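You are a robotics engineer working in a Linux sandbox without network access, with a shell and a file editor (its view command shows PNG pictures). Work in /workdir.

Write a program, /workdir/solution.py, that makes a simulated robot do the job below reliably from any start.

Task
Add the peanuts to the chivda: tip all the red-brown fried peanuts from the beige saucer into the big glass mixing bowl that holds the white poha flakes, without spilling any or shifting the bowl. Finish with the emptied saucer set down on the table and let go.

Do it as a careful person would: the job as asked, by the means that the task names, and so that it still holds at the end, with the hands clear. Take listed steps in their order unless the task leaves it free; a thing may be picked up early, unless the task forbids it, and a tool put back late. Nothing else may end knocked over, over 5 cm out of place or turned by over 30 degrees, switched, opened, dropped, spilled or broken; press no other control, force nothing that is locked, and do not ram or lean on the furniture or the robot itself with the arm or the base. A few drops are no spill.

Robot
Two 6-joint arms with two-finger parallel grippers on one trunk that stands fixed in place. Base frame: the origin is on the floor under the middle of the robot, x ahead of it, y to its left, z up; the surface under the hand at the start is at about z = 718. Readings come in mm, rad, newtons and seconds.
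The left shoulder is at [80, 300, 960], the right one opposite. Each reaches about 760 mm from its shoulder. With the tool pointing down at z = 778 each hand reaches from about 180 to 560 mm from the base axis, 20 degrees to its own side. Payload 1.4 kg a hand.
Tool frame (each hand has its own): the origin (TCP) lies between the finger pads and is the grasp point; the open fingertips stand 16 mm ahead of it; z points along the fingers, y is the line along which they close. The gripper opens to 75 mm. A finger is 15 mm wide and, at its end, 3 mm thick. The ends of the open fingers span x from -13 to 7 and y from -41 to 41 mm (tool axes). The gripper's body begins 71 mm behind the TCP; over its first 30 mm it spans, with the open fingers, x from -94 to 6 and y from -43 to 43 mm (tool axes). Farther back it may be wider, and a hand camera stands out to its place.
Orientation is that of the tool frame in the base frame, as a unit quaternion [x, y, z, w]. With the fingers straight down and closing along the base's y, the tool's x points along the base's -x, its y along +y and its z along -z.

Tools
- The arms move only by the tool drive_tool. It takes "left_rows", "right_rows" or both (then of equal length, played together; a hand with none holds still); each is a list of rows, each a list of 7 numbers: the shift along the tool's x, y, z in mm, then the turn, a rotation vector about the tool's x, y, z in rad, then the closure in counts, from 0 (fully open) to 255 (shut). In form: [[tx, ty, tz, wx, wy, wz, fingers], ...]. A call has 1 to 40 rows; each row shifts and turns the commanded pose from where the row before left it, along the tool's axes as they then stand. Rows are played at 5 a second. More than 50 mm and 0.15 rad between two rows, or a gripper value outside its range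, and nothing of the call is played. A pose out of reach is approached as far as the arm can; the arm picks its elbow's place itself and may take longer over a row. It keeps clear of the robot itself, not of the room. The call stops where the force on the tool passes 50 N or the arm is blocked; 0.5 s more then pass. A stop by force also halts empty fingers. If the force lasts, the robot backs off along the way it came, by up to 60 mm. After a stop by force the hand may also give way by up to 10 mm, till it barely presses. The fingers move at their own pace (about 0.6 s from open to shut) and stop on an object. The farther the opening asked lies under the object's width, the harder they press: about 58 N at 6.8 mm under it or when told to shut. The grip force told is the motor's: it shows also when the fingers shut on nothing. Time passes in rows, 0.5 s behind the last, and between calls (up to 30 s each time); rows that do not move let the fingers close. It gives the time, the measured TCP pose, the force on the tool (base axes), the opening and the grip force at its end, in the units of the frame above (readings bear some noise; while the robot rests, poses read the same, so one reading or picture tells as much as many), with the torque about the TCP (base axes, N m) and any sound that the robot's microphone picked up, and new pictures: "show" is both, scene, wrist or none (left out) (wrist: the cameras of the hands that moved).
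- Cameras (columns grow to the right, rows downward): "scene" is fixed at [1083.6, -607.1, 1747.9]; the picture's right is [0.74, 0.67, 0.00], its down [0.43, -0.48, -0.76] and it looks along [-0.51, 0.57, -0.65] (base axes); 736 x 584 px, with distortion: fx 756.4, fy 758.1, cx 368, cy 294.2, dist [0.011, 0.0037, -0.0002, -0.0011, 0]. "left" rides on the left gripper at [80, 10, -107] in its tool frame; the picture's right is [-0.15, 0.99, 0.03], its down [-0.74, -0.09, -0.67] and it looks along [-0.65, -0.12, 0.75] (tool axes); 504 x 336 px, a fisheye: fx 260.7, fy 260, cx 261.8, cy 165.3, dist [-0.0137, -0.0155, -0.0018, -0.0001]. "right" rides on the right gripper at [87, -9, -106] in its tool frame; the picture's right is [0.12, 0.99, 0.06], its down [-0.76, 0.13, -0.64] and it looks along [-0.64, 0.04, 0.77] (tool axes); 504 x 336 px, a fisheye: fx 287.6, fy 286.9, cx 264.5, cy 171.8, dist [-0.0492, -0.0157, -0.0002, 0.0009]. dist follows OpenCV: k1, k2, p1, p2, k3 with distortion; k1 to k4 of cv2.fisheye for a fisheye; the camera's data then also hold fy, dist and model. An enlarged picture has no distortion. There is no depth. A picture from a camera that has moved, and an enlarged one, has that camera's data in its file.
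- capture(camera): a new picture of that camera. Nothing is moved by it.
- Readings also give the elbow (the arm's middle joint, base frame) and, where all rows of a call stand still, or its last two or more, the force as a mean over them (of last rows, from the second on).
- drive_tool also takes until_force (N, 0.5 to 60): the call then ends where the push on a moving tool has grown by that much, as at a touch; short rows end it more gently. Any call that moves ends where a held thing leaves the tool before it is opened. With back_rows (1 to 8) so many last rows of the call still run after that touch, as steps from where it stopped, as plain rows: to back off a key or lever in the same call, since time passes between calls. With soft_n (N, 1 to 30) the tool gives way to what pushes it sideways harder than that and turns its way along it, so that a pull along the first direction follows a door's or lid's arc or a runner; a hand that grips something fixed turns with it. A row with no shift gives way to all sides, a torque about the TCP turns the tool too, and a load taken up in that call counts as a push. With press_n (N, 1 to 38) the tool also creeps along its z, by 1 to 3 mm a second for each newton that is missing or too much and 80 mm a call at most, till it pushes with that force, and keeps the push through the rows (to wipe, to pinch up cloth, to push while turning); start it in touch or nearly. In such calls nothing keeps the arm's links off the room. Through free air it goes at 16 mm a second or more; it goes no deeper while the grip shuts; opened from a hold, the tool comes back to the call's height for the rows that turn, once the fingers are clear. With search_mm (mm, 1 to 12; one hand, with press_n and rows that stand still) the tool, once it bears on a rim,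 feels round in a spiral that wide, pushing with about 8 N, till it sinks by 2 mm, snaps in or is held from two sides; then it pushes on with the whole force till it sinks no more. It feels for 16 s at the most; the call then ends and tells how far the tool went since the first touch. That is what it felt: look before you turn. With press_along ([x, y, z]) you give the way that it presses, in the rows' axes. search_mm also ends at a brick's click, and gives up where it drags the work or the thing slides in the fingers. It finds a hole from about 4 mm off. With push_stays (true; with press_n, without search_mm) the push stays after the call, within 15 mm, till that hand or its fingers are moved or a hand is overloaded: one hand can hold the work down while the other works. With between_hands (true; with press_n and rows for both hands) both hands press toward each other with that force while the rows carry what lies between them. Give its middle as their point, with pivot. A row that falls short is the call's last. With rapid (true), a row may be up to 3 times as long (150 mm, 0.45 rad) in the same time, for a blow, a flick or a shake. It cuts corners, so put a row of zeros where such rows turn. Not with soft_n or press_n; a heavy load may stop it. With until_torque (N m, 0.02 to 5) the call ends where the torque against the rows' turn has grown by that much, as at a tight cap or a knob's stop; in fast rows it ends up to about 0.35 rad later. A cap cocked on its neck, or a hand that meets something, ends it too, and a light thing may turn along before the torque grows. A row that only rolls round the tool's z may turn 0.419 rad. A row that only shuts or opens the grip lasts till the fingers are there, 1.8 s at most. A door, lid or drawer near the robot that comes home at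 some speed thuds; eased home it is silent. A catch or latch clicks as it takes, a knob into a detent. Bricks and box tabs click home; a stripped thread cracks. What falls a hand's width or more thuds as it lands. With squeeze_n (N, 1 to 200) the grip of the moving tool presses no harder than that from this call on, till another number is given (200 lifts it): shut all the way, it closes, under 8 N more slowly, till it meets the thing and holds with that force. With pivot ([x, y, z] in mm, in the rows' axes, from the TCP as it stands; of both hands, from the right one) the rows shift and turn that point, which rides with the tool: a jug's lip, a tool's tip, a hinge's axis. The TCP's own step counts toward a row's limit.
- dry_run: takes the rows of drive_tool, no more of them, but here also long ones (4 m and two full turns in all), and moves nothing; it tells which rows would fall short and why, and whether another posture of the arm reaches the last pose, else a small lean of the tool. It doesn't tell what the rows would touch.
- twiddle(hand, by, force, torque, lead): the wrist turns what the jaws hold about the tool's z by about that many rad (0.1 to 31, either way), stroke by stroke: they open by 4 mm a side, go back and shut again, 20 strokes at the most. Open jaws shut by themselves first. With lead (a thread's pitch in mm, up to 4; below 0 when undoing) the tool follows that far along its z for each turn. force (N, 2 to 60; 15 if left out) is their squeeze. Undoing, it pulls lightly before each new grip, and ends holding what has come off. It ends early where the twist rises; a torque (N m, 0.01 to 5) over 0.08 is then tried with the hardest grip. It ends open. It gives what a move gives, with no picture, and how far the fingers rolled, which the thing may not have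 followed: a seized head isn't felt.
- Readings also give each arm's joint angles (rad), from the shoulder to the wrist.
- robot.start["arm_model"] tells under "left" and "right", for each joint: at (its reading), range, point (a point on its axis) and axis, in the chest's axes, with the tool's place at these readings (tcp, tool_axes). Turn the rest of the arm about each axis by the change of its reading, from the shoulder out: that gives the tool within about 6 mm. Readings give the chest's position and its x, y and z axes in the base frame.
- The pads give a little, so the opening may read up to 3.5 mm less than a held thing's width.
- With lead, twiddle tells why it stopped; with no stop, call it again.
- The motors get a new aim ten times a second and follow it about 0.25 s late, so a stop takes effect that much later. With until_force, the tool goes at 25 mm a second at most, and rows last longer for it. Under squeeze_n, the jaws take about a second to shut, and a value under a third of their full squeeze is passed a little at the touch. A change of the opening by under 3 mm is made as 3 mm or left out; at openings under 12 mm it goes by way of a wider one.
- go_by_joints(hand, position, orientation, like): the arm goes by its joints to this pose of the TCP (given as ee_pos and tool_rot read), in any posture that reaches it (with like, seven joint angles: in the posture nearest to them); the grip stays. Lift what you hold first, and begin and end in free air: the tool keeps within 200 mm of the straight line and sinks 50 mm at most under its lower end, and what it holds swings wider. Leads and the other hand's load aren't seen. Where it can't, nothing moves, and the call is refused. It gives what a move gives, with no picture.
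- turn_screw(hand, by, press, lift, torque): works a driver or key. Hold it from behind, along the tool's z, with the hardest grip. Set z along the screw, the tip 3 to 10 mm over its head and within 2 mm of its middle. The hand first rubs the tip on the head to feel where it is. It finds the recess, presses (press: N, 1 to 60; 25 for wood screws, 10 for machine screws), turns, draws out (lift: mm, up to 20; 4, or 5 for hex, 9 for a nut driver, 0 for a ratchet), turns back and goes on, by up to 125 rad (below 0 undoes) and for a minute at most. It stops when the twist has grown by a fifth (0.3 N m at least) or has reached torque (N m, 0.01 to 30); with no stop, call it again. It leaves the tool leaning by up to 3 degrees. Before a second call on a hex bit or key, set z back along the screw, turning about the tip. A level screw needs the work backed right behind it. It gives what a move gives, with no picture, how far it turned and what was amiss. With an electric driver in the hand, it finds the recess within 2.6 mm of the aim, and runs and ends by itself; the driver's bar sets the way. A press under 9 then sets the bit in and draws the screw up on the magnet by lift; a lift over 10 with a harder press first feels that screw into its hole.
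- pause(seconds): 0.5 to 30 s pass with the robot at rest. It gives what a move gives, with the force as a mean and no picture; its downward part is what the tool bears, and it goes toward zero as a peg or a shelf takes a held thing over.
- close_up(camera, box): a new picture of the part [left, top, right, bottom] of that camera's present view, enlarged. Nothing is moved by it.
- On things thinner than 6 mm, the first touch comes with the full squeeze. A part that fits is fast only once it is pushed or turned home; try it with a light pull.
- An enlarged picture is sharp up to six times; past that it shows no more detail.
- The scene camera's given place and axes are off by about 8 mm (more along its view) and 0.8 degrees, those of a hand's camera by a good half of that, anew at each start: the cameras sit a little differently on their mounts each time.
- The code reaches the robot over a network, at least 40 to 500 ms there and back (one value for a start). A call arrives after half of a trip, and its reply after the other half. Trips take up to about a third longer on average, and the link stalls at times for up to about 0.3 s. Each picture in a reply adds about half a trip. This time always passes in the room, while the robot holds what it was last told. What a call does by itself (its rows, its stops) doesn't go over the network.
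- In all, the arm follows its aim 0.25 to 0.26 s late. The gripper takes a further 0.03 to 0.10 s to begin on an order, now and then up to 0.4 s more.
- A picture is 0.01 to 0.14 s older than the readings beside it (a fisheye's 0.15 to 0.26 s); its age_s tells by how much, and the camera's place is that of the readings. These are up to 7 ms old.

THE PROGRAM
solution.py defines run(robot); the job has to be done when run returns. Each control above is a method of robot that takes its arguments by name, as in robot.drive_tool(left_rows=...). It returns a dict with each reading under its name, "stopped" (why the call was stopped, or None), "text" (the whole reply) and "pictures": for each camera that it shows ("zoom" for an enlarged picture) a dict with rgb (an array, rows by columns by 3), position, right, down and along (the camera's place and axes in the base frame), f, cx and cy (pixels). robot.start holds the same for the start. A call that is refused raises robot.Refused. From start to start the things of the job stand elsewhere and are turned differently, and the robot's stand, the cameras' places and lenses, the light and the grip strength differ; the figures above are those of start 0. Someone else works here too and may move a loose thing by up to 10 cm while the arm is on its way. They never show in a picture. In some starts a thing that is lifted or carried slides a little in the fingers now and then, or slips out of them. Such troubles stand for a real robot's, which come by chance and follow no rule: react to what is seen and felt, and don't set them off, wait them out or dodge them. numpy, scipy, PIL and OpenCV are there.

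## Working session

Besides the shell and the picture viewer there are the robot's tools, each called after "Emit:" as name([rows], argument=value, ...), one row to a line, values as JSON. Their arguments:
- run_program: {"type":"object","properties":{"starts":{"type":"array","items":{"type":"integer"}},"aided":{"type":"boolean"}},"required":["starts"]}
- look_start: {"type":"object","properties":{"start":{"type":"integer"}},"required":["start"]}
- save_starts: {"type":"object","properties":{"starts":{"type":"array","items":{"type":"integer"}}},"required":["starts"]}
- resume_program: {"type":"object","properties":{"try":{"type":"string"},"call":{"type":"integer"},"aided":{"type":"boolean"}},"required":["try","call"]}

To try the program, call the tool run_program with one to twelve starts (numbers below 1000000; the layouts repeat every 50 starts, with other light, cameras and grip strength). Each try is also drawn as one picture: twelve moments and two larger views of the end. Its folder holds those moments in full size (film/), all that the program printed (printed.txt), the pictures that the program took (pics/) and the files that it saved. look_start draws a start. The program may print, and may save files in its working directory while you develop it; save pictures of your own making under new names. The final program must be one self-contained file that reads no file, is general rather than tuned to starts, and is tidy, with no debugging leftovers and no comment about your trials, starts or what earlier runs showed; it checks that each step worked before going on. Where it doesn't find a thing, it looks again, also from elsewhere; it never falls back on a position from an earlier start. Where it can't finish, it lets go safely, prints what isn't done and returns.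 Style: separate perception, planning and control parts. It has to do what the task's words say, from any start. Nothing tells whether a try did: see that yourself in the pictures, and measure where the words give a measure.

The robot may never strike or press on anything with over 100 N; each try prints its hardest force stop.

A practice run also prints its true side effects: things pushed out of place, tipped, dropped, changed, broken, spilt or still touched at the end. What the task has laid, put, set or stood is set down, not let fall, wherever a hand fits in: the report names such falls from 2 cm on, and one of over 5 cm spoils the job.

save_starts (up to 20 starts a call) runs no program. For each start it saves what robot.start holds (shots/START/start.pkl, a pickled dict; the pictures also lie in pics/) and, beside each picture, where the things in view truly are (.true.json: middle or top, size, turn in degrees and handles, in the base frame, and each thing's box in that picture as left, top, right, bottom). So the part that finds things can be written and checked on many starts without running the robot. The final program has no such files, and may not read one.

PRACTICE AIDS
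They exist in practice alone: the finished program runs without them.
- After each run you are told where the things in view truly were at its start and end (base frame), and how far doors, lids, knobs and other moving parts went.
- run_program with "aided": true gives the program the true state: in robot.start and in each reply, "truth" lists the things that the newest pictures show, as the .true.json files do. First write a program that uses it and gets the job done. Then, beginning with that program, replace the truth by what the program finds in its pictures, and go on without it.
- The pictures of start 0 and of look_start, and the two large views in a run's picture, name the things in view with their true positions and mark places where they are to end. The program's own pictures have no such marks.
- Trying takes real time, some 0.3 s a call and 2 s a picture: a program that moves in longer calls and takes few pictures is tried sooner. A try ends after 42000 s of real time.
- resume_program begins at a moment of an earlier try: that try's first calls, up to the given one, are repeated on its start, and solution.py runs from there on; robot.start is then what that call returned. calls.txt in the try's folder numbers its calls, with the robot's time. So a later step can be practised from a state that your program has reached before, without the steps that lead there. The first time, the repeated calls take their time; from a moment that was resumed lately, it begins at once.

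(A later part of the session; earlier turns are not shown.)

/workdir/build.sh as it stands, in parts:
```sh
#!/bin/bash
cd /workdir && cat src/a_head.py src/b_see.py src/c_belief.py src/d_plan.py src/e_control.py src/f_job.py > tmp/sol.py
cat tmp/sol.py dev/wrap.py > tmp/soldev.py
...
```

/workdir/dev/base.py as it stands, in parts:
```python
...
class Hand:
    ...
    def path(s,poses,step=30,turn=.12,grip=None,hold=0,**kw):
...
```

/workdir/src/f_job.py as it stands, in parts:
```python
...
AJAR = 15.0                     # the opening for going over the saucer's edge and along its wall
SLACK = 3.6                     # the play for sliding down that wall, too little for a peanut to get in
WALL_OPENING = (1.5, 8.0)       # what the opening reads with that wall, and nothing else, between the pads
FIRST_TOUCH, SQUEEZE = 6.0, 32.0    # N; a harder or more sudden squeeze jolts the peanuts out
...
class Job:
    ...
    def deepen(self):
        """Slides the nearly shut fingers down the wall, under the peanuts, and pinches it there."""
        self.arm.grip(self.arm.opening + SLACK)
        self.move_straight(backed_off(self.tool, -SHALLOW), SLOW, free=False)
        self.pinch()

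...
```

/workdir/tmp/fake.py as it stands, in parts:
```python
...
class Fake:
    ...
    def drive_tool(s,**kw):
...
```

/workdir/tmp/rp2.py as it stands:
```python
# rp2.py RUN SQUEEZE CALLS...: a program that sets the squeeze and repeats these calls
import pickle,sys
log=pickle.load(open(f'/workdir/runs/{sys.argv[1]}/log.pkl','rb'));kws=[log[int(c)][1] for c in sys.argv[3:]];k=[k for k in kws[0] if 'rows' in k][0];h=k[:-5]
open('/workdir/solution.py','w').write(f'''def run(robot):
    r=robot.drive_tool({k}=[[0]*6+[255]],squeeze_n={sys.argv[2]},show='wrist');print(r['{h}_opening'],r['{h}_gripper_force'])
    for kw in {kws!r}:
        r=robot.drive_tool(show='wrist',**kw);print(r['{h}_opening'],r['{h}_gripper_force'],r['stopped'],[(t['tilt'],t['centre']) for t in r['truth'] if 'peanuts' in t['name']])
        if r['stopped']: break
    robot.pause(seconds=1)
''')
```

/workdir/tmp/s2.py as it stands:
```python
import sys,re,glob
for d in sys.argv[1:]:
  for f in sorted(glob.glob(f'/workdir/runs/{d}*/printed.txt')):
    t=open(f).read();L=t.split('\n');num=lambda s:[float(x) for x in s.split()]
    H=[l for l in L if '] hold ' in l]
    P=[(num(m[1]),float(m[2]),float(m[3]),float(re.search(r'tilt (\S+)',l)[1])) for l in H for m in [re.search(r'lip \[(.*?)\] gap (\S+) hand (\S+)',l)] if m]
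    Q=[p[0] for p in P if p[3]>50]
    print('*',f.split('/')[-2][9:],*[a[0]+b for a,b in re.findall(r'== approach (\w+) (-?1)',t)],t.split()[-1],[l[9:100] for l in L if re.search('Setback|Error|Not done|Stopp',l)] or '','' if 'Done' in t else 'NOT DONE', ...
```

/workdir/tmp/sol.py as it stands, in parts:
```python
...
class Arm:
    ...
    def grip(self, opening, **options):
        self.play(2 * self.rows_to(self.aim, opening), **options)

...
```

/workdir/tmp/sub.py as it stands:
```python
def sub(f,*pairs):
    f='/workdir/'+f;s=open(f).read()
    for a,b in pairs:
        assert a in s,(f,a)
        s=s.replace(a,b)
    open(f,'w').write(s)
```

Emit:
resume_program(try="089_start330", call=31, aided=true)

```text
start 330: the program ran to its end; ended at 52 s after 3 calls; force stops 0; side effects: spilled 6 ml or g; spilled 6 ml, and the words allow no drop; something was spilt; picture: runs/091_start330/film.png
truly, at the start (base frame, mm): saucer of fried peanuts middle [347.0, -120.0, 729.0], turned -179.0 degrees; glass mixing bowl middle [673.0, 118.0, 779.0], turned -132.0 degrees; teaspoon middle [534.0, -369.0, 723.0], turned -14.0 degrees; saucer of chana dal middle [530.0, 403.0, 726.0], turned -58.0 degrees; spoon middle [570.0, -310.0, 724.0], turned 2.0 degrees; napkin middle [533.0, -500.0, 718.0], its own corners [[443.0, -399.0, 716.0], [442.0, -405.0, 718.0], [449.0, -403.0, 719.0], [453.0, -401.0, 720.0]], 26% lying open; flowered plate middle [594.0, -146.0, 727.0], turned -65.0 degrees; steel snack bowl middle [524.0, 554.0, 736.0], turned -116.0 degrees; salt cup middle [682.0, -370.0, 727.0], turned -118.0 degrees; turmeric cup middle [678.0, -455.0, 727.0], turned -52.0 degrees; round wooden board middle [652.0, 109.0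, 728.0], turned -93.0 degrees; steel snack bowl middle [679.0, 500.0, 736.0], turned -40.0 degrees; openwork place mat middle [672.0, 110.0, 717.0], turned -93.0 degrees; kitchen scale tare button middle [507.0, 652.0, 734.0], slid to -0.0 (shut 0.0, open 2.0); artificial fir tree middle [775.0, 252.0, 792.0], turned -93.0 degrees; artificial spider plant middle [745.0, -95.0, 809.0], turned -93.0 degrees
truly, at the end (base frame, mm): saucer of fried peanuts middle [372.0, -145.0, 729.0], turned 179.0 degrees; glass mixing bowl middle [673.0, 118.0, 779.0], turned -132.0 degrees; flowered plate middle [594.0, -146.0, 727.0], turned -65.0 degrees; spoon middle [570.0, -310.0, 724.0], turned 2.0 degrees; teaspoon middle [534.0, -369.0, 723.0], turned -14.0 degrees; artificial spider plant middle [745.0, -95.0, 809.0], turned -93.0 degrees; round wooden board middle [652.0, 109.0, 728.0], turned -93.0 degrees; openwork place mat middle [672.0, 110.0, 717.0], turned -93.0 degrees; salt cup middle [682.0, -370.0, 727.0], turned -118.0 degrees; napkin middle [533.0, -500.0, 718.0], its own corners [[443.0, -399.0, 716.0], [442.0, -405.0, 718.0], [449.0, -403.0, 719.0], [453.0, -401.0, 720.0]], 26% lying open; saucer of chana dal middle [530.0, 403.0, 726.0], turned -58.0 degrees; chilli cup middle [791.0, -248.0, 727.0], turned -142.0 degrees
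truly, parts that move: kitchen scale tare button slides from 0 (shut) to 2 (open) mm: -0 at the start, -0 to -0 on the way, -0 at the end
4.6 54.1
0.0 41.9 stopped in row 15 (right hand): the held thing left the tool; the commanded pose is now the measured one [(0, [372.0, -145.0, 729.0])]
```

```bash
cd /workdir && cat > tmp/deep.py <<'E'
import sys
h,op,y=sys.argv[1],float(sys.argv[2]),float(sys.argv[3])
open('/workdir/solution.py','w').write(f'''import numpy as np
from scipy.spatial.transform import Rotation as R
def run(robot):
    c=255*(1-{op}/75)
    r=robot.drive_tool({h}_rows=[[0,{y},0,0,0,0,c]]*2,show='wrist');p0=np.array(r['{h}_ee_pos']);M=R.from_quat(r['{h}_tool_rot']).as_matrix()
    for i in range(6):
        print(i*3,((np.array(r['{h}_ee_pos'])-p0)@M).round(1),(np.array(r['{h}_contact_force'])@M).round(1),r['{h}_opening'],[(t['tilt'],t['centre'],t['yaw']) for t in r['truth'] if 'peanuts' in t['name']])
        if i<5: r=robot.drive_tool({h}_rows=[[0,0,1,0,0,0,c]]*3,show='wrist')
''')
E
python3 tmp/deep.py left 7 0
```

```text
(no output)
```

Emit:
resume_program(try="089_start337", call=21, aided=true)

```text
start 337: the program ran to its end; ended at 45 s after 6 calls; force stops 0; side effects: peanut plate is still touched; picture: runs/092_start337/film.png
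truly, at the start (base frame, mm): saucer of fried peanuts middle [405.0, -47.0, 736.0], turned 157.0 degrees; glass mixing bowl middle [715.0, 158.0, 786.0], turned -110.0 degrees; spoon middle [616.0, -249.0, 730.0], turned 15.0 degrees; teaspoon middle [637.0, -304.0, 729.0], turned -2.0 degrees; napkin middle [647.0, -442.0, 724.0], its own corners [[548.0, -349.0, 723.0], [548.0, -355.0, 724.0], [555.0, -353.0, 725.0], [558.0, -350.0, 726.0]], 26% lying open; saucer of chana dal middle [659.0, 473.0, 733.0], turned -70.0 degrees; steel snack bowl middle [540.0, 585.0, 742.0], turned -99.0 degrees; round wooden board middle [713.0, 177.0, 734.0], turned -88.0 degrees; flowered plate middle [677.0, -83.0, 734.0], turned -60.0 degrees; openwork place mat middle [733.0, 180.0, 723.0], turned -88.0 degrees; kitchen scale tare button middle [528.0, 695.0, 740.0], slid to -0.0 (shut 0.0, open 2.0); salt cup middle [803.0, -292.0, 733.0], turned -46.0 degrees; steel snack bowl middle [685.0, 606.0, 742.0], turned -88.0 degrees; artificial fir tree middle [823.0, 331.0, 799.0], turned -88.0 degrees; chilli cup middle [794.0, -167.0, 733.0], turned -96.0 degrees
truly, at the end (base frame, mm): saucer of fried peanuts middle [408.0, -61.0, 736.0], turned 150.0 degrees; glass mixing bowl middle [715.0, 158.0, 786.0], turned -110.0 degrees; flowered plate middle [677.0, -83.0, 734.0], turned -60.0 degrees; spoon middle [616.0, -249.0, 730.0], turned 15.0 degrees; round wooden board middle [713.0, 177.0, 734.0], turned -88.0 degrees; openwork place mat middle [733.0, 180.0, 723.0], turned -88.0 degrees; teaspoon middle [637.0, -304.0, 729.0], turned -2.0 degrees; artificial spider plant middle [824.0, -19.0, 816.0], turned -88.0 degrees; chilli cup middle [794.0, -167.0, 733.0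], turned -96.0 degrees
truly, parts that move: kitchen scale tare button slides from 0 (shut) to 2 (open) mm: -0 at the start, -0 to -0 on the way, -0 at the end
0 [0. 0. 0.] [ 0.1  0.3 -2.4] 6.9 [(0, [405.0, -48.0, 736.0], 155.0)]
3 [-0.5 -0.2  1.7] [ 0.3  0.  -4.2] 6.9 [(0, [405.0, -48.0, 736.0], 155.0)]
6 [-1.5 -2.4  4.6] [-0.1  0.  -5.3] 6.9 [(0, [406.0, -52.0, 736.0], 153.0)]
9 [-1.3 -4.1  6.5] [ 0.8 -0.5 -4.8] 6.9 [(0, [406.0, -55.0, 736.0], 153.0)]
12 [-2.3 -7.2  9.8] [ 0.2 -0.6 -5.1] 7.0 [(0, [407.0, -58.0, 736.0], 151.0)]
15 [-2.8 -9.3 12.2] [-0.1 -1.6 -5.2] 6.9 [(0, [408.0, -61.0, 736.0], 150.0)]
```

```bash
cd /workdir && python3 tmp/deep.py left 10 0
```

```text
(no output)
```

Emit:
resume_program(try="089_start337", call=21, aided=true)

```text
start 337: the program ran to its end; ended at 45 s after 6 calls; force stops 0; side effects: the hand isn't clear of peanut plate; picture: runs/093_start337/film.png
truly, at the start (base frame, mm): saucer of fried peanuts middle [405.0, -47.0, 736.0], turned 157.0 degrees; glass mixing bowl middle [715.0, 158.0, 786.0], turned -110.0 degrees; spoon middle [616.0, -249.0, 730.0], turned 15.0 degrees; teaspoon middle [637.0, -304.0, 729.0], turned -2.0 degrees; napkin middle [647.0, -442.0, 724.0], its own corners [[548.0, -349.0, 723.0], [548.0, -355.0, 724.0], [555.0, -353.0, 725.0], [558.0, -350.0, 726.0]], 26% lying open; saucer of chana dal middle [659.0, 473.0, 733.0], turned -70.0 degrees; steel snack bowl middle [540.0, 585.0, 742.0], turned -99.0 degrees; round wooden board middle [713.0, 177.0, 734.0], turned -88.0 degrees; flowered plate middle [677.0, -83.0, 734.0], turned -60.0 degrees; openwork place mat middle [733.0, 180.0, 723.0], turned -88.0 degrees; kitchen scale tare button middle [528.0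, 695.0, 740.0], slid to -0.0 (shut 0.0, open 2.0); salt cup middle [803.0, -292.0, 733.0], turned -46.0 degrees; steel snack bowl middle [685.0, 606.0, 742.0], turned -88.0 degrees; artificial fir tree middle [823.0, 331.0, 799.0], turned -88.0 degrees; chilli cup middle [794.0, -167.0, 733.0], turned -96.0 degrees
truly, at the end (base frame, mm): saucer of fried peanuts middle [404.0, -47.0, 736.0], turned 156.0 degrees; glass mixing bowl middle [715.0, 158.0, 786.0], turned -110.0 degrees; flowered plate middle [677.0, -83.0, 734.0], turned -60.0 degrees; spoon middle [616.0, -249.0, 730.0], turned 15.0 degrees; round wooden board middle [713.0, 177.0, 734.0], turned -88.0 degrees; openwork place mat middle [733.0, 180.0, 723.0], turned -88.0 degrees; teaspoon middle [637.0, -304.0, 729.0], turned -2.0 degrees; artificial spider plant middle [824.0, -19.0, 816.0], turned -88.0 degrees
truly, parts that move: kitchen scale tare button slides from 0 (shut) to 2 (open) mm: -0 at the start, -0 to -0 on the way, -0 at the end
0 [0. 0. 0.] [ 0.1  0.3 -2.4] 10.4 [(0, [405.0, -48.0, 736.0], 155.0)]
3 [0.2 1.7 2.3] [-0.1  0.2 -3.9] 10.4 [(0, [405.0, -48.0, 736.0], 155.0)]
6 [1.1 1.5 4.5] [ 0.4 -0.  -3.5] 10.4 [(0, [405.0, -48.0, 736.0], 155.0)]
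9 [1.  1.1 7.1] [ 0.8 -0.3 -3.6] 10.4 [(0, [405.0, -48.0, 736.0], 155.0)]
12 [ 0.2 -0.1 10.6] [ 0.1 -0.  -3.3] 10.5 [(0, [404.0, -47.0, 736.0], 156.0)]
15 [-0.3 -2.1 13.9] [ 0.3 -1.  -3.1] 10.5 [(0, [404.0, -47.0, 736.0], 156.0)]
```

```bash
cd /workdir && python3 tmp/deep.py right 10 0
```

```text
(no output)
```

Emit:
resume_program(try="089_start330", call=64, aided=true)

```text
start 330: the program ran to its end; ended at 106 s after 6 calls; force stops 0; side effects: spilled 6 ml or g; spilled 6 ml, and the words allow no drop; something was spilt; the hand isn't clear of peanut plate; picture: runs/094_start330/film.png
truly, at the start (base frame, mm): saucer of fried peanuts middle [347.0, -120.0, 729.0], turned -179.0 degrees; glass mixing bowl middle [673.0, 118.0, 779.0], turned -132.0 degrees; teaspoon middle [534.0, -369.0, 723.0], turned -14.0 degrees; saucer of chana dal middle [530.0, 403.0, 726.0], turned -58.0 degrees; spoon middle [570.0, -310.0, 724.0], turned 2.0 degrees; napkin middle [533.0, -500.0, 718.0], its own corners [[443.0, -399.0, 716.0], [442.0, -405.0, 718.0], [449.0, -403.0, 719.0], [453.0, -401.0, 720.0]], 26% lying open; flowered plate middle [594.0, -146.0, 727.0], turned -65.0 degrees; steel snack bowl middle [524.0, 554.0, 736.0], turned -116.0 degrees; salt cup middle [682.0, -370.0, 727.0], turned -118.0 degrees; turmeric cup middle [678.0, -455.0, 727.0], turned -52.0 degrees; round wooden board middle [652.0, 109.0, 728.0], turned -93.0 degrees; steel snack bowl middle [679.0, 500.0, 736.0], turned -40.0 degrees; openwork place mat middle [672.0, 110.0, 717.0], turned -93.0 degrees; kitchen scale tare button middle [507.0, 652.0, 734.0], slid to -0.0 (shut 0.0, open 2.0); artificial fir tree middle [775.0, 252.0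, 792.0], turned -93.0 degrees; artificial spider plant middle [745.0, -95.0, 809.0], turned -93.0 degrees
truly, at the end (base frame, mm): saucer of fried peanuts middle [374.0, -141.0, 729.0], turned 179.0 degrees; glass mixing bowl middle [673.0, 118.0, 779.0], turned -132.0 degrees; flowered plate middle [594.0, -146.0, 727.0], turned -65.0 degrees; teaspoon middle [534.0, -369.0, 723.0], turned -14.0 degrees; spoon middle [570.0, -310.0, 724.0], turned 2.0 degrees; napkin middle [533.0, -500.0, 718.0], its own corners [[443.0, -399.0, 716.0], [442.0, -405.0, 718.0], [449.0, -403.0, 719.0], [453.0, -401.0, 720.0]], 26% lying open; salt cup middle [682.0, -370.0, 727.0], turned -118.0 degrees; artificial spider plant middle [745.0, -95.0, 809.0], turned -93.0 degrees; turmeric cup middle [678.0, -455.0, 727.0], turned -52.0 degrees; saucer of chana dal middle [530.0, 403.0, 726.0], turned -58.0 degrees; round wooden board middle [652.0, 109.0, 728.0], turned -93.0 degrees; chilli cup middle [791.0, -248.0, 727.0], turned -142.0 degrees
truly, parts that move: kitchen scale tare button slides from 0 (shut) to 2 (open) mm: -0 at the start, -0 to -0 on the way, -0 at the end
0 [0. 0. 0.] [-0.6  0.6 -1.5] 10.1 [(0, [373.0, -142.0, 729.0], 179.0)]
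3 [-1.1  0.7  1.4] [-0.5  0.4 -2.9] 10.1 [(0, [373.0, -142.0, 729.0], 179.0)]
6 [-0.3  0.2  4.3] [-0.3  0.6 -1.8] 10.1 [(0, [373.0, -141.0, 729.0], 179.0)]
9 [-0.  -0.1  7.4] [ 0.   0.5 -2.3] 10.1 [(0, [374.0, -141.0, 729.0], 179.0)]
12 [-0.1  0.1  8. ] [-0.1  1.  -3.1] 9.9 [(0, [374.0, -141.0, 729.0], 179.0)]
15 [-0.2  0.2  8.4] [ 3.3  3.6 -8.2] 10.1 [(0, [374.0, -141.0, 729.0], 179.0)]
```

```bash
cd /workdir && python3 - <<'E'
import sys; sys.path.insert(0,'tmp')
from sub import sub
sub('src/f_job.py',
("SLACK = 3.6                     # the play for sliding down that wall, too little for a peanut to get in\n",
 "NARROW = 10.0                   # that for going deeper, which leaves a peanut no room beside the wall\n"),
("self.arm.grip(self.arm.opening + SLACK)","self.arm.grip(NARROW)"),
('''"""Slides the nearly shut fingers down the wall, under the peanuts, and pinches it there."""''',
 '''"""Slides the nearly shut fingers down the wall, which pushes the peanuts aside, and pinches it there."""'''))
E
./build.sh
```

```text
(no output)
```

Emit:
run_program(starts=[337,314,235,237,101,302,326,31], aided=true)

```text
start 337: the program ran to its end; ended at 138 s after 63 calls; force stops 0; side effects: none; picture: runs/095_start337/film.png
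truly, at the start (base frame, mm): saucer of fried peanuts middle [405.0, -47.0, 736.0], turned 157.0 degrees; glass mixing bowl middle [715.0, 158.0, 786.0], turned -110.0 degrees; spoon middle [616.0, -249.0, 730.0], turned 15.0 degrees; teaspoon middle [637.0, -304.0, 729.0], turned -2.0 degrees; napkin middle [647.0, -442.0, 724.0], its own corners [[548.0, -349.0, 723.0], [548.0, -355.0, 724.0], [555.0, -353.0, 725.0], [558.0, -350.0, 726.0]], 26% lying open; saucer of chana dal middle [659.0, 473.0, 733.0], turned -70.0 degrees; steel snack bowl middle [540.0, 585.0, 742.0], turned -99.0 degrees; round wooden board middle [713.0, 177.0, 734.0], turned -88.0 degrees; flowered plate middle [677.0, -83.0, 734.0], turned -60.0 degrees; openwork place mat middle [733.0, 180.0, 723.0], turned -88.0 degrees; kitchen scale tare button middle [528.0, 695.0, 740.0], slid to -0.0 (shut 0.0, open 2.0); salt cup middle [803.0, -292.0, 733.0], turned -46.0 degrees; steel snack bowl middle [685.0, 606.0, 742.0], turned -88.0 degrees; artificial fir tree middle [823.0, 331.0, 799.0], turned -88.0 degrees; chilli cup middle [794.0, -167.0, 733.0], turned -96.0 degrees
truly, at the end (base frame, mm): saucer of fried peanuts middle [401.0, -42.0, 736.0], turned 148.0 degrees; glass mixing bowl middle [715.0, 158.0, 786.0], turned -110.0 degrees
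truly, parts that move: kitchen scale tare button slides from 0 (shut) to 2 (open) mm: -0 at the start, -0 to -0 on the way, -0 at the end
                                                                                                                                                                                                                                                                                                                                                                                                                                                                                                                                                                                                                                                                                                                                                                                                                                                                                                                                                                                                                                                                                                                                                                                                                                                                                                                                                                                                                                                                                                                                                                                                                                                                                                                                                                                                                                                                                                                                                                                                                                                                                                                                                                                                                                                                                                                                                     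                                                                                                                                                                                                                                     end 138.3

start 314: the program ran to its end; ended at 163 s after 88 calls; force stops 0; side effects: none; picture: runs/095_start314/film.png
truly, at the start (base frame, mm): saucer of fried peanuts middle [302.0, -230.0, 803.0], turned -165.0 degrees; glass mixing bowl middle [714.0, 61.0, 858.0], turned -73.0 degrees; spoon middle [529.0, -337.0, 797.0], turned 0.0 degrees; saucer of chana dal middle [556.0, 406.0, 800.0], turned -35.0 degrees; teaspoon middle [586.0, -423.0, 795.0], turned -14.0 degrees; flowered plate middle [624.0, -183.0, 801.0], turned -65.0 degrees; steel snack bowl middle [540.0, 554.0, 810.0], turned -92.0 degrees; napkin middle [557.0, -571.0, 790.0], its own corners [[458.0, -460.0, 789.0], [457.0, -467.0, 790.0], [465.0, -465.0, 791.0], [469.0, -463.0, 793.0]], 26% lying open; salt cup middle [714.0, -363.0, 800.0], turned -86.0 degrees; round wooden board middle [688.0, 97.0, 801.0], turned -93.0 degrees; openwork place mat middle [710.0, 98.0, 789.0], turned -93.0 degrees; turmeric cup middle [737.0, -474.0, 800.0], turned -130.0 degrees; chilli cup middle [795.0, -272.0, 800.0], turned -99.0 degrees; artificial spider plant middle [790.0, -127.0, 894.0], turned -93.0 degrees; kitchen scale tare button middle [557.0, 686.0, 808.0], slid to -0.0 (shut 0.0, open 2.0); artificial fir tree middle [823.0, 254.0, 875.0], turned -93.0 degrees
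truly, at the end (base frame, mm): saucer of fried peanuts middle [301.0, -224.0, 803.0], turned -163.0 degrees; glass mixing bowl middle [714.0, 61.0, 858.0], turned -73.0 degrees
truly, parts that move: kitchen scale tare button slides from 0 (shut) to 2 (open) mm: -0 at the start, -0 to -0 on the way, -0 at the end
                                                                                                                                                                                                                                                                                                                                                                                                                                                                                                                                                                                                                                                                                                                                                                                                                                                                                                                                                                                                                                                                                                                                                                                                                                                                                                                                                                                                                                                                                                                                                                                                                                                                                                                                                                                                                                                                                                                                                                                                                                                                                                                                                               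                                                                                                                                                                                                                                                                                                                                                                                                                           end 163.0

start 235: the program ran to its end; ended at 151 s after 62 calls; force stops 0; side effects: none; picture: runs/095_start235/film.png
truly, at the start (base frame, mm): saucer of fried peanuts middle [408.0, -58.0, 709.0], turned -144.0 degrees; glass mixing bowl middle [728.0, 13.0, 757.0], turned -65.0 degrees; spoon middle [548.0, -374.0, 704.0], turned -1.0 degrees; steel snack bowl middle [561.0, 422.0, 715.0], turned -68.0 degrees; saucer of chana dal middle [613.0, 287.0, 706.0], turned -91.0 degrees; flowered plate middle [642.0, -227.0, 707.0], turned -66.0 degrees; teaspoon middle [596.0, -436.0, 703.0], turned -16.0 degrees; kitchen scale tare button middle [596.0, 546.0, 713.0], slid to -0.0 (shut 0.0, open 2.0); napkin middle [577.0, -571.0, 697.0], its own corners [[491.0, -471.0, 696.0], [490.0, -477.0, 697.0], [497.0, -475.0, 698.0], [500.0, -473.0, 700.0]], 26% lying open; steel snack bowl middle [752.0, 415.0, 715.0], turned -123.0 degrees; artificial spider plant middle [791.0, -180.0, 788.0], turned -94.0 degrees; salt cup middle [742.0, -469.0, 706.0], turned -74.0 degrees; sugar cup middle [781.0, -383.0, 708.0], turned -108.0 degrees; turmeric cup middle [710.0, -559.0, 706.0], turned -41.0 degrees; chilli cup middle [805.0, -304.0, 706.0], turned -83.0 degrees; kitchen scale middle [676.0, 595.0, 704.0], turned -91.0 degrees
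truly, at the end (base frame, mm): saucer of fried peanuts middle [401.0, -48.0, 709.0], turned -151.0 degrees; glass mixing bowl middle [728.0, 13.0, 757.0], turned -65.0 degrees
truly, parts that move: kitchen scale tare button slides from 0 (shut) to 2 (open) mm: -0 at the start, -0 to -0 on the way, -0 at the end
                                                                                                                                                                                                                                                                                                                                                                                                                                                                                                                                                                                                                                                                                                                                                                                                                                                                                                                                                                                                                                                                                                                                                                                                                                                                                                                                                                                                                                                                                                                                                                                                                                                                                                                                                                                                                                                                                                                                                                                                                                                                                                                                                                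                                                                                                                                                                                                                                                                                                                                                                                                                          end 150.4

start 237: the program ran to its end; ended at 212 s after 102 calls; force stops 0; side effects: spilled 3 ml, and the words allow no drop; something was spilt; picture: runs/095_start237/film.png
truly, at the start (base frame, mm): saucer of fried peanuts middle [405.0, -47.0, 736.0], turned 157.0 degrees; glass mixing bowl middle [715.0, 158.0, 786.0], turned -110.0 degrees; spoon middle [616.0, -249.0, 730.0], turned 15.0 degrees; teaspoon middle [637.0, -304.0, 729.0], turned -2.0 degrees; napkin middle [647.0, -442.0, 724.0], its own corners [[548.0, -349.0, 723.0], [548.0, -355.0, 724.0], [555.0, -353.0, 725.0], [558.0, -350.0, 726.0]], 26% lying open; saucer of chana dal middle [659.0, 473.0, 733.0], turned -70.0 degrees; steel snack bowl middle [540.0, 585.0, 742.0], turned -99.0 degrees; round wooden board middle [713.0, 177.0, 734.0], turned -88.0 degrees; flowered plate middle [677.0, -83.0, 734.0], turned -60.0 degrees; openwork place mat middle [733.0, 180.0, 723.0], turned -88.0 degrees; salt cup middle [803.0, -292.0, 733.0], turned -46.0 degrees; kitchen scale tare button middle [528.0, 695.0, 740.0], slid to -0.0 (shut 0.0, open 2.0); artificial fir tree middle [823.0, 331.0, 799.0], turned -88.0 degrees; steel snack bowl middle [685.0, 606.0, 742.0], turned -88.0 degrees; chilli cup middle [794.0, -167.0, 733.0], turned -96.0 degrees
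truly, at the end (base frame, mm): saucer of fried peanuts middle [472.0, 37.0, 736.0], turned 170.0 degrees; glass mixing bowl middle [715.0, 158.0, 786.0], turned -110.0 degrees
truly, parts that move: kitchen scale tare button slides from 0 (shut) to 2 (open) mm: -0 at the start, -0 to -0 on the way, -0 at the end
                                                                                                                                                                                                                                                                                                                                                                                                                                                                                                                                                                                                                                                                                                                                                                                                                                                                                                                                                                                                                                                                                                                                                                                                                                                                                                                                                                                                                                                                                                                                                                                                                                                                                                                                                                                                                                                                                                                                                                                                                                                                                                                                                                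                                                                                                                                                                                                                                                                                                                                                                                                                          end 211.8

start 101: the program ran to its end; ended at 143 s after 71 calls; force stops 0; side effects: none; picture: runs/095_start101/film.png
truly, at the start (base frame, mm): saucer of fried peanuts middle [370.0, -30.0, 815.0], turned -177.0 degrees; glass mixing bowl middle [700.0, 130.0, 871.0], turned -63.0 degrees; spoon middle [562.0, -281.0, 810.0], turned 3.0 degrees; saucer of chana dal middle [533.0, 453.0, 812.0], turned -58.0 degrees; teaspoon middle [604.0, -369.0, 807.0], turned -24.0 degrees; flowered plate middle [658.0, -121.0, 813.0], turned -59.0 degrees; round wooden board middle [690.0, 170.0, 814.0], turned -87.0 degrees; napkin middle [635.0, -520.0, 802.0], its own corners [[522.0, -419.0, 801.0], [523.0, -426.0, 802.0], [530.0, -424.0, 803.0], [534.0, -420.0, 805.0]], 26% lying open; steel snack bowl middle [498.0, 620.0, 822.0], turned -122.0 degrees; openwork place mat middle [712.0, 174.0, 801.0], turned -87.0 degrees; salt cup middle [784.0, -353.0, 812.0], turned -142.0 degrees; chilli cup middle [783.0, -207.0, 812.0], turned -102.0 degrees; artificial fir tree middle [808.0, 344.0, 886.0], turned -87.0 degrees; steel snack bowl middle [629.0, 636.0, 822.0], turned -124.0 degrees
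truly, at the end (base frame, mm): saucer of fried peanuts middle [369.0, -26.0, 815.0], turned -179.0 degrees; glass mixing bowl middle [700.0, 130.0, 871.0], turned -63.0 degrees; saucer of chana dal middle [533.0, 453.0, 812.0], turned -58.0 degrees; spoon middle [562.0, -281.0, 810.0], turned 3.0 degrees; teaspoon middle [604.0, -369.0, 807.0], turned -24.0 degrees; napkin middle [635.0, -520.0, 802.0], its own corners [[522.0, -419.0, 801.0], [523.0, -426.0, 802.0], [530.0, -424.0, 803.0], [534.0, -420.0, 805.0]], 26% lying open
                                                                                                                                                                                                                                                                                                                                                                                                                                                                                                                                                                                                                                                                                                                                                                                                                                                                                                                                                                                                                                                                                                                                                                                                                                                                                                                                                                                                                                                                                                                                                                                                                                                                                                                                                                                                                                                                                                                                   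                                                                                                                                                                                                                                                                                                                                                                                                                                                                                                                                                                                                                                                       end 143.2

start 302: the program ran to its end; ended at 229 s after 117 calls; force stops 0; side effects: none; picture: runs/095_start302/film.png
truly, at the start (base frame, mm): saucer of fried peanuts middle [357.0, -258.0, 785.0], turned -173.0 degrees; glass mixing bowl middle [724.0, 80.0, 837.0], turned 111.0 degrees; spoon middle [553.0, -328.0, 780.0], turned -27.0 degrees; saucer of chana dal middle [612.0, 375.0, 782.0], turned -55.0 degrees; teaspoon middle [576.0, -427.0, 779.0], turned 7.0 degrees; flowered plate middle [639.0, -190.0, 783.0], turned -66.0 degrees; steel snack bowl middle [581.0, 526.0, 792.0], turned -146.0 degrees; napkin middle [574.0, -552.0, 773.0], its own corners [[482.0, -448.0, 772.0], [482.0, -454.0, 773.0], [489.0, -452.0, 774.0], [492.0, -450.0, 776.0]], 26% lying open; salt cup middle [706.0, -424.0, 783.0], turned -54.0 degrees; steel snack bowl middle [713.0, 478.0, 792.0], turned -51.0 degrees; kitchen scale tare button middle [552.0, 644.0, 790.0], slid to -0.0 (shut 0.0, open 2.0); round wooden board middle [701.0, 71.0, 784.0], turned -94.0 degrees; chilli cup middle [799.0, -333.0, 783.0], turned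 -76.0 degrees; openwork place mat middle [722.0, 73.0, 772.0], turned -94.0 degrees; artificial spider plant middle [794.0, -138.0, 868.0], turned -94.0 degrees; artificial fir tree middle [828.0, 218.0, 856.0], turned -94.0 degrees
truly, at the end (base frame, mm): saucer of fried peanuts middle [357.0, -246.0, 785.0], turned -178.0 degrees; glass mixing bowl middle [724.0, 80.0, 837.0], turned 111.0 degrees; saucer of chana dal middle [612.0, 375.0, 782.0], turned -55.0 degrees
truly, parts that move: kitchen scale tare button slides from 0 (shut) to 2 (open) mm: -0 at the start, -0 to -0 on the way, -0 at the end
                                                                                                                                                                                                                                                                                                                                                                                                                                                                                                                                                                                                                                                                                                                                                                                                                                                                                                                                                                                                                                                                                                                                                                                                                                                                                                                                                                                                                                                                                                                                                                                                                                                                                                                                                                                                                                             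                                                                                                                                                                                                                                                                                                                                                                                                                                                                                                                                                                                                                                                                                                                                             end 228.6

start 326: the program ran to its end; ended at 163 s after 82 calls; force stops 0; side effects: none; picture: runs/095_start326/film.png
truly, at the start (base frame, mm): saucer of fried peanuts middle [391.0, -52.0, 828.0], turned 135.0 degrees; glass mixing bowl middle [757.0, 130.0, 884.0], turned -22.0 degrees; saucer of chana dal middle [563.0, 430.0, 825.0], turned -109.0 degrees; spoon middle [641.0, -329.0, 823.0], turned 41.0 degrees; teaspoon middle [681.0, -405.0, 821.0], turned 13.0 degrees; steel snack bowl middle [556.0, 603.0, 835.0], turned -121.0 degrees; flowered plate middle [711.0, -141.0, 825.0], turned -56.0 degrees; round wooden board middle [727.0, 146.0, 827.0], turned -84.0 degrees; openwork place mat middle [749.0, 152.0, 814.0], turned -84.0 degrees; steel snack bowl middle [676.0, 571.0, 835.0], turned -64.0 degrees; napkin middle [710.0, -535.0, 815.0], its own corners [[594.0, -442.0, 814.0], [595.0, -449.0, 815.0], [602.0, -446.0, 816.0], [605.0, -443.0, 817.0]], 26% lying open; kitchen scale tare button middle [499.0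, 705.0, 833.0], slid to -0.0 (shut 0.0, open 2.0); artificial fir tree middle [834.0, 324.0, 899.0], turned -84.0 degrees
truly, at the end (base frame, mm): saucer of fried peanuts middle [391.0, -47.0, 828.0], turned 140.0 degrees; glass mixing bowl middle [757.0, 130.0, 884.0], turned -22.0 degrees; saucer of chana dal middle [563.0, 430.0, 825.0], turned -109.0 degrees; spoon middle [641.0, -329.0, 823.0], turned 41.0 degrees
truly, parts that move: kitchen scale tare button slides from 0 (shut) to 2 (open) mm: -0 at the start, -0 to -0 on the way, -0 at the end
                                                                                                                                                                                                                                                                                                                                                                                                                                                                                                                                                                                                                                                                                                                                                                                                                                                                                                                                                                                                                                                                                                                                                                                                                                                                                                                                                                                                                                                                                                                                                                                                                                                                                                                                                                                                                                                                                                  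                                                                                                                                                                                                                                                                                                                                                                                                                                                                                                                                                                                                                                                                                        end 162.5

start 31: the program ran to its end; ended at 182 s after 92 calls; force stops 0; side effects: none; picture: runs/095_start31/film.png
truly, at the start (base frame, mm): saucer of fried peanuts middle [312.0, -212.0, 743.0], turned -62.0 degrees; glass mixing bowl middle [665.0, 36.0, 793.0], turned -87.0 degrees; saucer of chana dal middle [519.0, 388.0, 740.0], turned -60.0 degrees; spoon middle [537.0, -347.0, 737.0], turned 16.0 degrees; teaspoon middle [553.0, -407.0, 736.0], turned -3.0 degrees; flowered plate middle [597.0, -184.0, 740.0], turned -61.0 degrees; steel snack bowl middle [517.0, 534.0, 749.0], turned -63.0 degrees; napkin middle [560.0, -545.0, 731.0], its own corners [[462.0, -450.0, 730.0], [461.0, -456.0, 731.0], [469.0, -454.0, 732.0], [472.0, -451.0, 733.0]], 26% lying open; salt cup middle [678.0, -398.0, 740.0], turned -52.0 degrees; steel snack bowl middle [648.0, 483.0, 749.0], turned -69.0 degrees; round wooden board middle [638.0, 78.0, 741.0], turned -89.0 degrees; chilli cup middle [722.0, -253.0, 740.0], turned -47.0 degrees; kitchen scale tare button middle [465.0, 637.0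, 747.0], slid to -0.0 (shut 0.0, open 2.0); artificial fir tree middle [753.0, 232.0, 811.0], turned -89.0 degrees; openwork place mat middle [659.0, 81.0, 730.0], turned -89.0 degrees; artificial spider plant middle [746.0, -121.0, 824.0], turned -89.0 degrees
truly, at the end (base frame, mm): saucer of fried peanuts middle [310.0, -203.0, 743.0], turned -65.0 degrees; glass mixing bowl middle [665.0, 36.0, 793.0], turned -87.0 degrees; saucer of chana dal middle [519.0, 388.0, 740.0], turned -60.0 degrees
truly, parts that move: kitchen scale tare button slides from 0 (shut) to 2 (open) mm: -0 at the start, -0 to -0 on the way, -0 at the end
                                                                                                                                                                                                                                                                                                                                                                                                                                                                                                                                                                                                                                                                                                                                                                                                                                                                                                                                                                                                                                                                                                                                                                                                                                                                                                                                                                                                                                                                                                                                                                                                                                                                                                                                                                                                                 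                                                                                                                                                                                                                                                                                                                                                                                                                                                                                                                                                                                                                                                                                                                                                                         end 181.7
```

```bash
cd /workdir && python3 tmp/s2.py 095; for d in runs/095_*; do echo == $d; grep -E "\] (grip|hold|seat|move)|Setback" $d/printed.txt | cut -c1-135 | grep -A4 "grip 10" | grep -E "move|hold"; done
```

```text
* 101 l-1 143.2   A 0.0 0.0 seat 5.8 4.5 | b 13 13 9 9 10 11 12 8 8 10 10 6 10 | gap 29 38 lip [-16.0, -0.0, 4.0]
* 235 l-1 150.4   A 0.0 0.0 seat 4.2 | b 6 6 6 4 -0 -0 -1 -2 -2 -3 -3 -5 -7 | gap 23 50 lip [-15.0, -7.0, 7.0]
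* 237 l-1 l1 211.8 ['the left arm was stopped: stopped in row 19 (left hand): the held thing left the tool; the ']  A 0.0 0.0 seat 3.9 4.4 3.9 | b 6 6 4 4 4 4 4 4 1 1 1 2 2 -0 3 | gap 32 43 lip [-11.0, 7.0, 14.0]
* 302 l-1 228.6   A 0.0 0.0 seat 4.7 5.2 4.4 4.6 4.1 4.2 | b 8 5 1 2 2 2 2 2 2 1 1 1 0 | gap 25 49 lip [-13.0, -4.0, 3.0]
* 31 l-1 181.7   A 0.0 0.0 seat 5.0 4.0 4.6 3.6 | b 4 4 0 -0 -0 -0 -0 1 1 1 1 -2 -2 | gap 33 48 lip [-13.0, -7.0, 12.0]
* 314 l-1 163.0   A 0.0 0.0 seat 5.5 4.9 4.2 | b 9 9 7 6 6 7 5 5 5 7 7 7 7 | gap 27 49 lip [-16.0, -4.0, 4.0]
* 326 l-1 162.5   A 0.0 0.0 seat 5.5 4.6 5.2 4.1 | b 10 10 10 10 6 6 6 8 5 5 3 3 3 | gap 23 37 lip [-13.0, -1.0, 4.0]
* 337 l-1 138.3   A 0.0 0.0 seat 3.4 | b 6 2 2 1 1 1 1 1 4 3 3 2 -1 | gap 32 51 lip [-11.0, -5.0, 15.0]
== runs/095_start101
[ 31  49.3] move l err [ 0.5 -0.4  1. ] dq [ 0.  -0.1  0.1 -0.4  0.1  0.3] q [-27.  25. 131. -12.  32. -49.] W 2.40 f [-2.5, 3.0, 1.5] 
[ 34  52.1] hold bite [13.1  1.3] cx -6.5 rot [ 2.2  1.7 -1.7] op 4.8 tilt 2.6 true 3 err [-6.8 -3.1 -3.2] 
== runs/095_start235
[ 23  43.9] move l err [ 0.6 -0.4  2.2] dq [ 0.1 -0.3  0.  -0.   0.2  0. ] q [-32.  50. 126. -38.  23. -70.] W 2.40 f [-1.4, 1.8, 3.3] 
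[ 26  47.1] hold bite [5.5 0.5] cx -5.8 rot [ 2.3  0.6 -0.6] op 4.2 tilt 2.0 true 1 err [-1.6 -0.9 -4.7] 
== runs/095_start237
[ 21  39.5] move l err [0.9 0.1 0.7] dq [ 0.1 -0.  -0.1 -0.   0.2  0.2] q [-31.  45. 128. -33.  20. -67.] W 2.40 f [-0.6, 1.1, 2.3] op 
[ 24  42.5] hold bite [ 5.7 -0.4] cx -7.0 rot [ 2.4  1.8 -1.8] op 5.1 tilt 2.5 true 2 err [ 4.9 -2.  -3.4] 
[ 61 110.7] move l err [ 2.1 -1.7  1.4] dq [ 0.   0.  -0.4  0.1 -0.   0.1] q [-45.  45. 125. -30. -19.  72.] W 4.81 f [-0.4, -1.5, -1.4
[ 64 113.7] hold bite [ 3.7 -0.4] cx -6.6 rot [-2.1  0.8  0.8] op 5.1 tilt 2.5 true 3 err [ 6.6 -2.5 -5.7] 
== runs/095_start302
[ 75 116.1] move l err [-0.1 -0.5  5.1] dq [-0.1 -0.7  0.1  0.4 -0.2  0. ] q [-54.  51.  92.  -6.  11. -79.] W 2.40 f [-1.6, 4.0, 1.1] 
[ 78 119.4] hold bite [7.5 0.4] cx -4.8 rot [ 2.2  1.8 -1.8] op 4.9 tilt 2.9 true 3 err [-4.6 -4.6 -5.9] 
== runs/095_start31
[ 51  74.5] move l err [ 1.9 -0.9  4. ] dq [ 0.1 -0.3 -0.3  0.4  0.2  0.2] q [-48.  57.  90.  -2.  32. -50.] W 2.40 f [-2.5, 3.3, 2.5] 
[ 54  77.4] hold bite [3.5 1.2] cx -4.8 rot [ 2.5  2.2 -2.2] op 5.0 tilt 3.4 true 3 err [-5.9 -4.9 -9. ] 
== runs/095_start314
[ 45  63.3] move l err [ 2.1 -0.5  2.9] dq [ 0.2 -0.1 -0.4  0.2  0.2  0.2] q [-48.  54.  80.  14.  38. -41.] W 2.40 f [-3.1, 4.3, 0.8] 
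[ 48  66.0] hold bite [9.2 2.4] cx -4.6 rot [ 3.2  2.9 -2.9] op 4.9 tilt 4.5 true 4 err [ -5.3  -3.3 -12.8] 
== runs/095_start326
[ 43  67.0] move l err [0.  0.1 2.2] dq [ 0.1 -0.2 -0.4  0.8  0.3  0.4] q [-27.  28. 122.  -5.  34. -50.] W 2.40 f [-2.5, 2.1, 1.6] op 
[ 46  69.7] hold bite [10.1  1.1] cx -7.6 rot [ 2.1  1.2 -1.2] op 4.9 tilt 2.1 true 2 err [-7.9 -2.1 -5. ] 
== runs/095_start337
[ 23  39.1] move l err [ 2.6 -1.3  1.7] dq [ 0.1 -0.  -0.4  0.1  0.1  0.1] q [-31.  45. 128. -33.  20. -67.] W 2.40 f [-0.1, 2.1, 2.5] 
[ 26  41.9] hold bite [5.6 1. ] cx -5.3 rot [ 3.   1.7 -1.7] op 4.8 tilt 4.1 true 3 err [ 6.6 -0.3 -3.9] 
```

```bash
cd /workdir && grep -E "\] (grip|hold|seat|move|==)|Setback" runs/095_start237/printed.txt | cut -c1-170 | awk -F'[][ ]+' '($2>=21&&$2<=34)||($2>=61&&$2<=72)'; grep -E "\] (hold)" runs/095_start235/printed.txt | cut -c1-170
```

```text
[ 21  39.5] move l err [0.9 0.1 0.7] dq [ 0.1 -0.  -0.1 -0.   0.2  0.2] q [-31.  45. 128. -33.  20. -67.] W 2.40 f [-0.6, 1.1, 2.3] op 9.9
[ 22  41.4] grip 0.0 5.5 7.2
[ 23  42.5] grip 0.0 5.1 29.7
[ 24  42.5] hold bite [ 5.7 -0.4] cx -7.0 rot [ 2.4  1.8 -1.8] op 5.1 tilt 2.5 true 2 err [ 4.9 -2.  -3.4] 
[ 25  45.9] move l err [ 0.9  2.3 -3.3] dq [-0.   0.2 -0.2  0.6 -1.  -0. ] q [-32.  44. 128. -31.  18. -67.] W 2.40 f [0.0, -0.2, -1.2] op 5.1
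[ 26  48.3] move l err [ -4.1   9.4 -11.6] dq [ 0.2  0.7  0.1  1.9 -1.6  0.4] q [-32.  39. 129. -24.  15. -65.] W 4.80 f [2.8, -0.1, -7.0] op 5.1
[ 27  48.3] hold bite [ 5.7 -0.4] cx -7.0 rot [ 2.4  1.8 -1.8] op 5.1 tilt 3.0 true 4 err [ 4.6 -4.3 -2.2] 
[ 27  48.3] == line_up left -1 zero [ 0.2 -0.2  0.7 -2.2 -0.  -2.4] cam [-5.3  0.5 -0.4] F [ 0.1  0.3  1.  -1.1  3.   0.3]
[ 28  53.7] == let_go left -1 zero [ 0.2 -0.2  0.7 -2.2 -0.  -2.4] cam [-5.3  0.5 -0.4] F [ 0.1  0.3  1.  -1.1  3.   0.3]
[ 29  55.1] grip 15.0 15.0 0.1
[ 30  59.4] move l err [-0.6 -0.8 -2.2] dq [ 0.1  0.3  0.1 -0.3  0.7  0.2] q [-17.  15. 110.  10.  13. -72.] W 4.81 f [3.4, -1.6, 0.0] op 15.0
[ 31  61.6] move l err [-0.5  0.6 -1.4] dq [ 0.   0.   0.1  0.1 -0.1 -0.1] q [-17.  12. 102.  22.  13. -72.] W 4.80 f [0.3, -0.9, -1.9] op 15.0
[ 32  63.1] grip 75.0 74.5 0.1
[ 32  63.1] == prepare left -1 zero [ 0.2 -0.2  0.7 -2.2 -0.  -2.4] cam [-5.3  0.5 -0.4] F [-1.1 -3.1 -0.7  0.8 -3.1 -0.9]
[ 32  63.1] == survey left -1 zero [ 0.2 -0.2  0.7 -2.2 -0.  -2.4] cam [-5.3  0.5 -0.4] F [-1.1 -3.1 -0.7  0.8 -3.1 -0.9]
[ 34  66.0] move r err [ 1.8 -0.6 -3.1] dq [ 0.1  0.2  0.5 -0.6  0.3 -0.4] q [ 0. -6. 84. 74.  0. -0.] W 2.40 f [1.4, -0.6, 3.2] op 75.0
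[ 61 110.7] move l err [ 2.1 -1.7  1.4] dq [ 0.   0.  -0.4  0.1 -0.   0.1] q [-45.  45. 125. -30. -19.  72.] W 4.81 f [-0.4, -1.5, -1.4] op 9.7
[ 62 112.6] grip 0.0 5.3 8.0
[ 63 113.7] grip 0.0 5.1 29.6
[ 64 113.7] hold bite [ 3.7 -0.4] cx -6.6 rot [-2.1  0.8  0.8] op 5.1 tilt 2.5 true 3 err [ 6.6 -2.5 -5.7] 
[ 65 117.1] move l err [ 0.3 -0.3 -0.6] dq [ 0.2 -0.1 -0.1  0.2  0.7  0.1] q [-45.  45. 125. -30. -18.  72.] W 4.81 f [0.7, -1.2, -7.3] op 5.1
[ 66 119.5] move l err [ 2.3 -1.7  0.3] dq [ 0.1  0.3 -0.3 -0.6  0.1 -0. ] q [-45.  40. 126. -24. -17.  70.] W 4.56 f [0.8, -1.4, -6.9] op 5.1
[ 67 119.5] hold bite [ 3.7 -0.4] cx -6.6 rot [-2.1  0.8  0.8] op 5.1 tilt 0.6 true 1 err [ 8.2 -2.  -3.9] 
[ 67 119.5] == line_up left 1 zero [-0.1 -0.2  0.3 -2.2 -0.1 -2.3] cam [-5.3  0.5 -0.3] F [-0.2 -2.4  1.5  2.6  0.5  0.6]
[ 68 126.0] move l err [-0.4 -0.6  8.3] dq [ 0.  -1.   0.   0.5  0.3  0.1] q [-20.  46.  75.  18.  -4.  85.] W 4.55 f [-5.8, 2.1, -3.5] op 5.1
[ 69 126.0] hold bite [3.9 0.1] cx -8.7 rot [-1.5  0.8  0.8] op 5.1 tilt 0.3 true 0 err [ 9.  -2.5 -2.1] lip [ 33. -24.  73.] gap 44 hand 50
[ 70 129.4] move l err [-2.5 -1.  -2.9] dq [-0.   0.   0.3  0.2  0.4 -0. ] q [-17.  46.  74.  20.  13.  74.] W 4.61 f [-4.7, 0.3, -4.3] op 5.1
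[ 71 129.4] hold bite [3.9 0.1] cx -8.7 rot [-1.5  0.8  0.8] op 5.1 tilt 20.3 true 20 err [ 8.2 -5.9 -1.1] lip [10.  5. 39.] gap 33 hand 43
[ 72 133.0] move l err [ 1.5 -1.6  6.7] dq [-0.1 -0.6  0.2 -0.6  0.  -0.1] q [-15.  47.  73.  14.  22.  54.] W 4.34 f [2.0, -0.9, -1.6] op 5.1
[ 26  47.1] hold bite [5.5 0.5] cx -5.8 rot [ 2.3  0.6 -0.6] op 4.2 tilt 2.0 true 1 err [-1.6 -0.9 -4.7] 
[ 29  53.1] hold bite [5.5 0.5] cx -5.8 rot [ 2.3  0.6 -0.6] op 4.2 tilt 0.4 true 1 err [-1.1 -1.6 -2.6] 
[ 31  61.2] hold bite [6.1 0.1] cx -3.3 rot [ 1.8  2.8 -2.7] op 4.0 tilt 2.8 true 3 err [ 3.6  3.8 -2.5] lip [94.  7. 71.] gap 45 hand 50
[ 33  65.0] hold bite [3.8 0.3] cx -3.7 rot [ 2.   2.8 -2.7] op 4.0 tilt 19.8 true 20 err [ 2.9 -0.9 -3.8] lip [ 7. -2. 46.] gap 40 hand 50
[ 35  68.7] hold bite [-0.5  0. ] cx 1.0 rot [ 2.6  6.8 -6.6] op 3.6 tilt 34.4 true 34 err [ 5.9 -0.  -3.8] lip [-1. -3. 31.] gap 35 hand 59
[ 37  71.5] hold bite [-0.5 -0. ] cx 1.1 rot [ 2.   6.6 -6.3] op 3.6 tilt 40.2 true 40 err [ 6.1  0.9 -3.3] lip [-8. -6. 17.] gap 24 hand 55
[ 39  77.2] hold bite [-0.8 -1. ] cx 1.8 rot [ 2.1  6.2 -6. ] op 3.6 tilt 60.3 true 60 err [ 5.9 -1.7 -1.3] lip [-14.  -7.   3.] gap 23 hand 60
[ 41  83.0] hold bite [-2.2 -0.7] cx -0.4 rot [ 2.1  6.1 -5.9] op 3.6 tilt 75.1 true 74 err [ 7.2 -5.1 -1.6] lip [-15.  -7.   7.] gap 30 hand 81
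[ 43  88.5] hold bite [-2.3 -1. ] cx 0.3 rot [ 2.6  6.3 -6.1] op 3.4 tilt 89.9 true 90 err [ 6.3 -6.5 -2.5] lip [-10.  -7.  11.] gap 36 hand 102
[ 45  93.9] hold bite [-2.6 -0.7] cx 1.3 rot [ 1.8  6.4 -6.1] op 3.4 tilt 105.7 true 105 err [ 4.9 -6.9 -4.3] lip [-8. -9. 13.] gap 37 hand 112
[ 47  98.8] hold bite [-2.6 -0.7] cx 1.3 rot [ 1.8  6.4 -6.1] op 3.4 tilt 120.3 true 120 err [ 4.2 -6.9 -6. ] lip [-3. -7. 20.] gap 43 hand 110
[ 51 115.6] hold bite [-5.3 -1.6] cx 6.8 rot [ 1.7  9.5 -9.1] op 3.2 tilt 4.2 true 4 err [10.1 -0.4 -7. ] 
[ 53 123.5] hold bite [-7.2 -1.4] cx 8.4 rot [ 1.8  8.8 -8.4] op 3.2 tilt 1.0 true 1 err [ 0.1 -8.6 -6.8] 
```

```bash
cd /workdir && cp -r src src_095 && python3 tmp/rp2.py 095_start237 200 28
```

```text
(no output)
```

Emit:
resume_program(try="095_start237", call=27, aided=true)

```text
start 237: the program ran to its end; ended at 57 s after 3 calls; force stops 0; side effects: spilled 9 ml or g; spilled 9 ml, and the words allow no drop; something was spilt; picture: runs/096_start237/film.png
truly, at the start (base frame, mm): saucer of fried peanuts middle [405.0, -47.0, 736.0], turned 157.0 degrees; glass mixing bowl middle [715.0, 158.0, 786.0], turned -110.0 degrees; spoon middle [616.0, -249.0, 730.0], turned 15.0 degrees; teaspoon middle [637.0, -304.0, 729.0], turned -2.0 degrees; napkin middle [647.0, -442.0, 724.0], its own corners [[548.0, -349.0, 723.0], [548.0, -355.0, 724.0], [555.0, -353.0, 725.0], [558.0, -350.0, 726.0]], 26% lying open; saucer of chana dal middle [659.0, 473.0, 733.0], turned -70.0 degrees; steel snack bowl middle [540.0, 585.0, 742.0], turned -99.0 degrees; round wooden board middle [713.0, 177.0, 734.0], turned -88.0 degrees; flowered plate middle [677.0, -83.0, 734.0], turned -60.0 degrees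; openwork place mat middle [733.0, 180.0, 723.0], turned -88.0 degrees; salt cup middle [803.0, -292.0, 733.0], turned -46.0 degrees; kitchen scale tare button middle [528.0, 695.0, 740.0], slid to -0.0 (shut 0.0, open 2.0); artificial fir tree middle [823.0, 331.0, 799.0], turned -88.0 degrees; steel snack bowl middle [685.0, 606.0, 742.0], turned -88.0 degrees; chilli cup middle [794.0, -167.0, 733.0], turned -96.0 degrees
truly, at the end (base frame, mm): saucer of fried peanuts middle [471.0, 36.0, 736.0], turned -179.0 degrees; glass mixing bowl middle [715.0, 158.0, 786.0], turned -110.0 degrees; flowered plate middle [677.0, -83.0, 734.0], turned -60.0 degrees; round wooden board middle [713.0, 177.0, 734.0], turned -88.0 degrees; openwork place mat middle [733.0, 180.0, 723.0], turned -88.0 degrees; artificial spider plant middle [824.0, -19.0, 816.0], turned -88.0 degrees; spoon middle [616.0, -249.0, 730.0], turned 15.0 degrees; chilli cup middle [794.0, -167.0, 733.0], turned -96.0 degrees; artificial parsley plant middle [893.0, 51.0, 794.0], turned -88.0 degrees; teaspoon middle [637.0, -304.0, 729.0], turned -2.0 degrees
truly, parts that move: kitchen scale tare button slides from 0 (shut) to 2 (open) mm: -0 at the start, -0 to -0 on the way, -0 at the end
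5.1 52.9
0.0 40.8 stopped in row 18 (left hand): the held thing left the tool; the commanded pose is now the measured one [(0, [471.0, 36.0, 736.0])]
```

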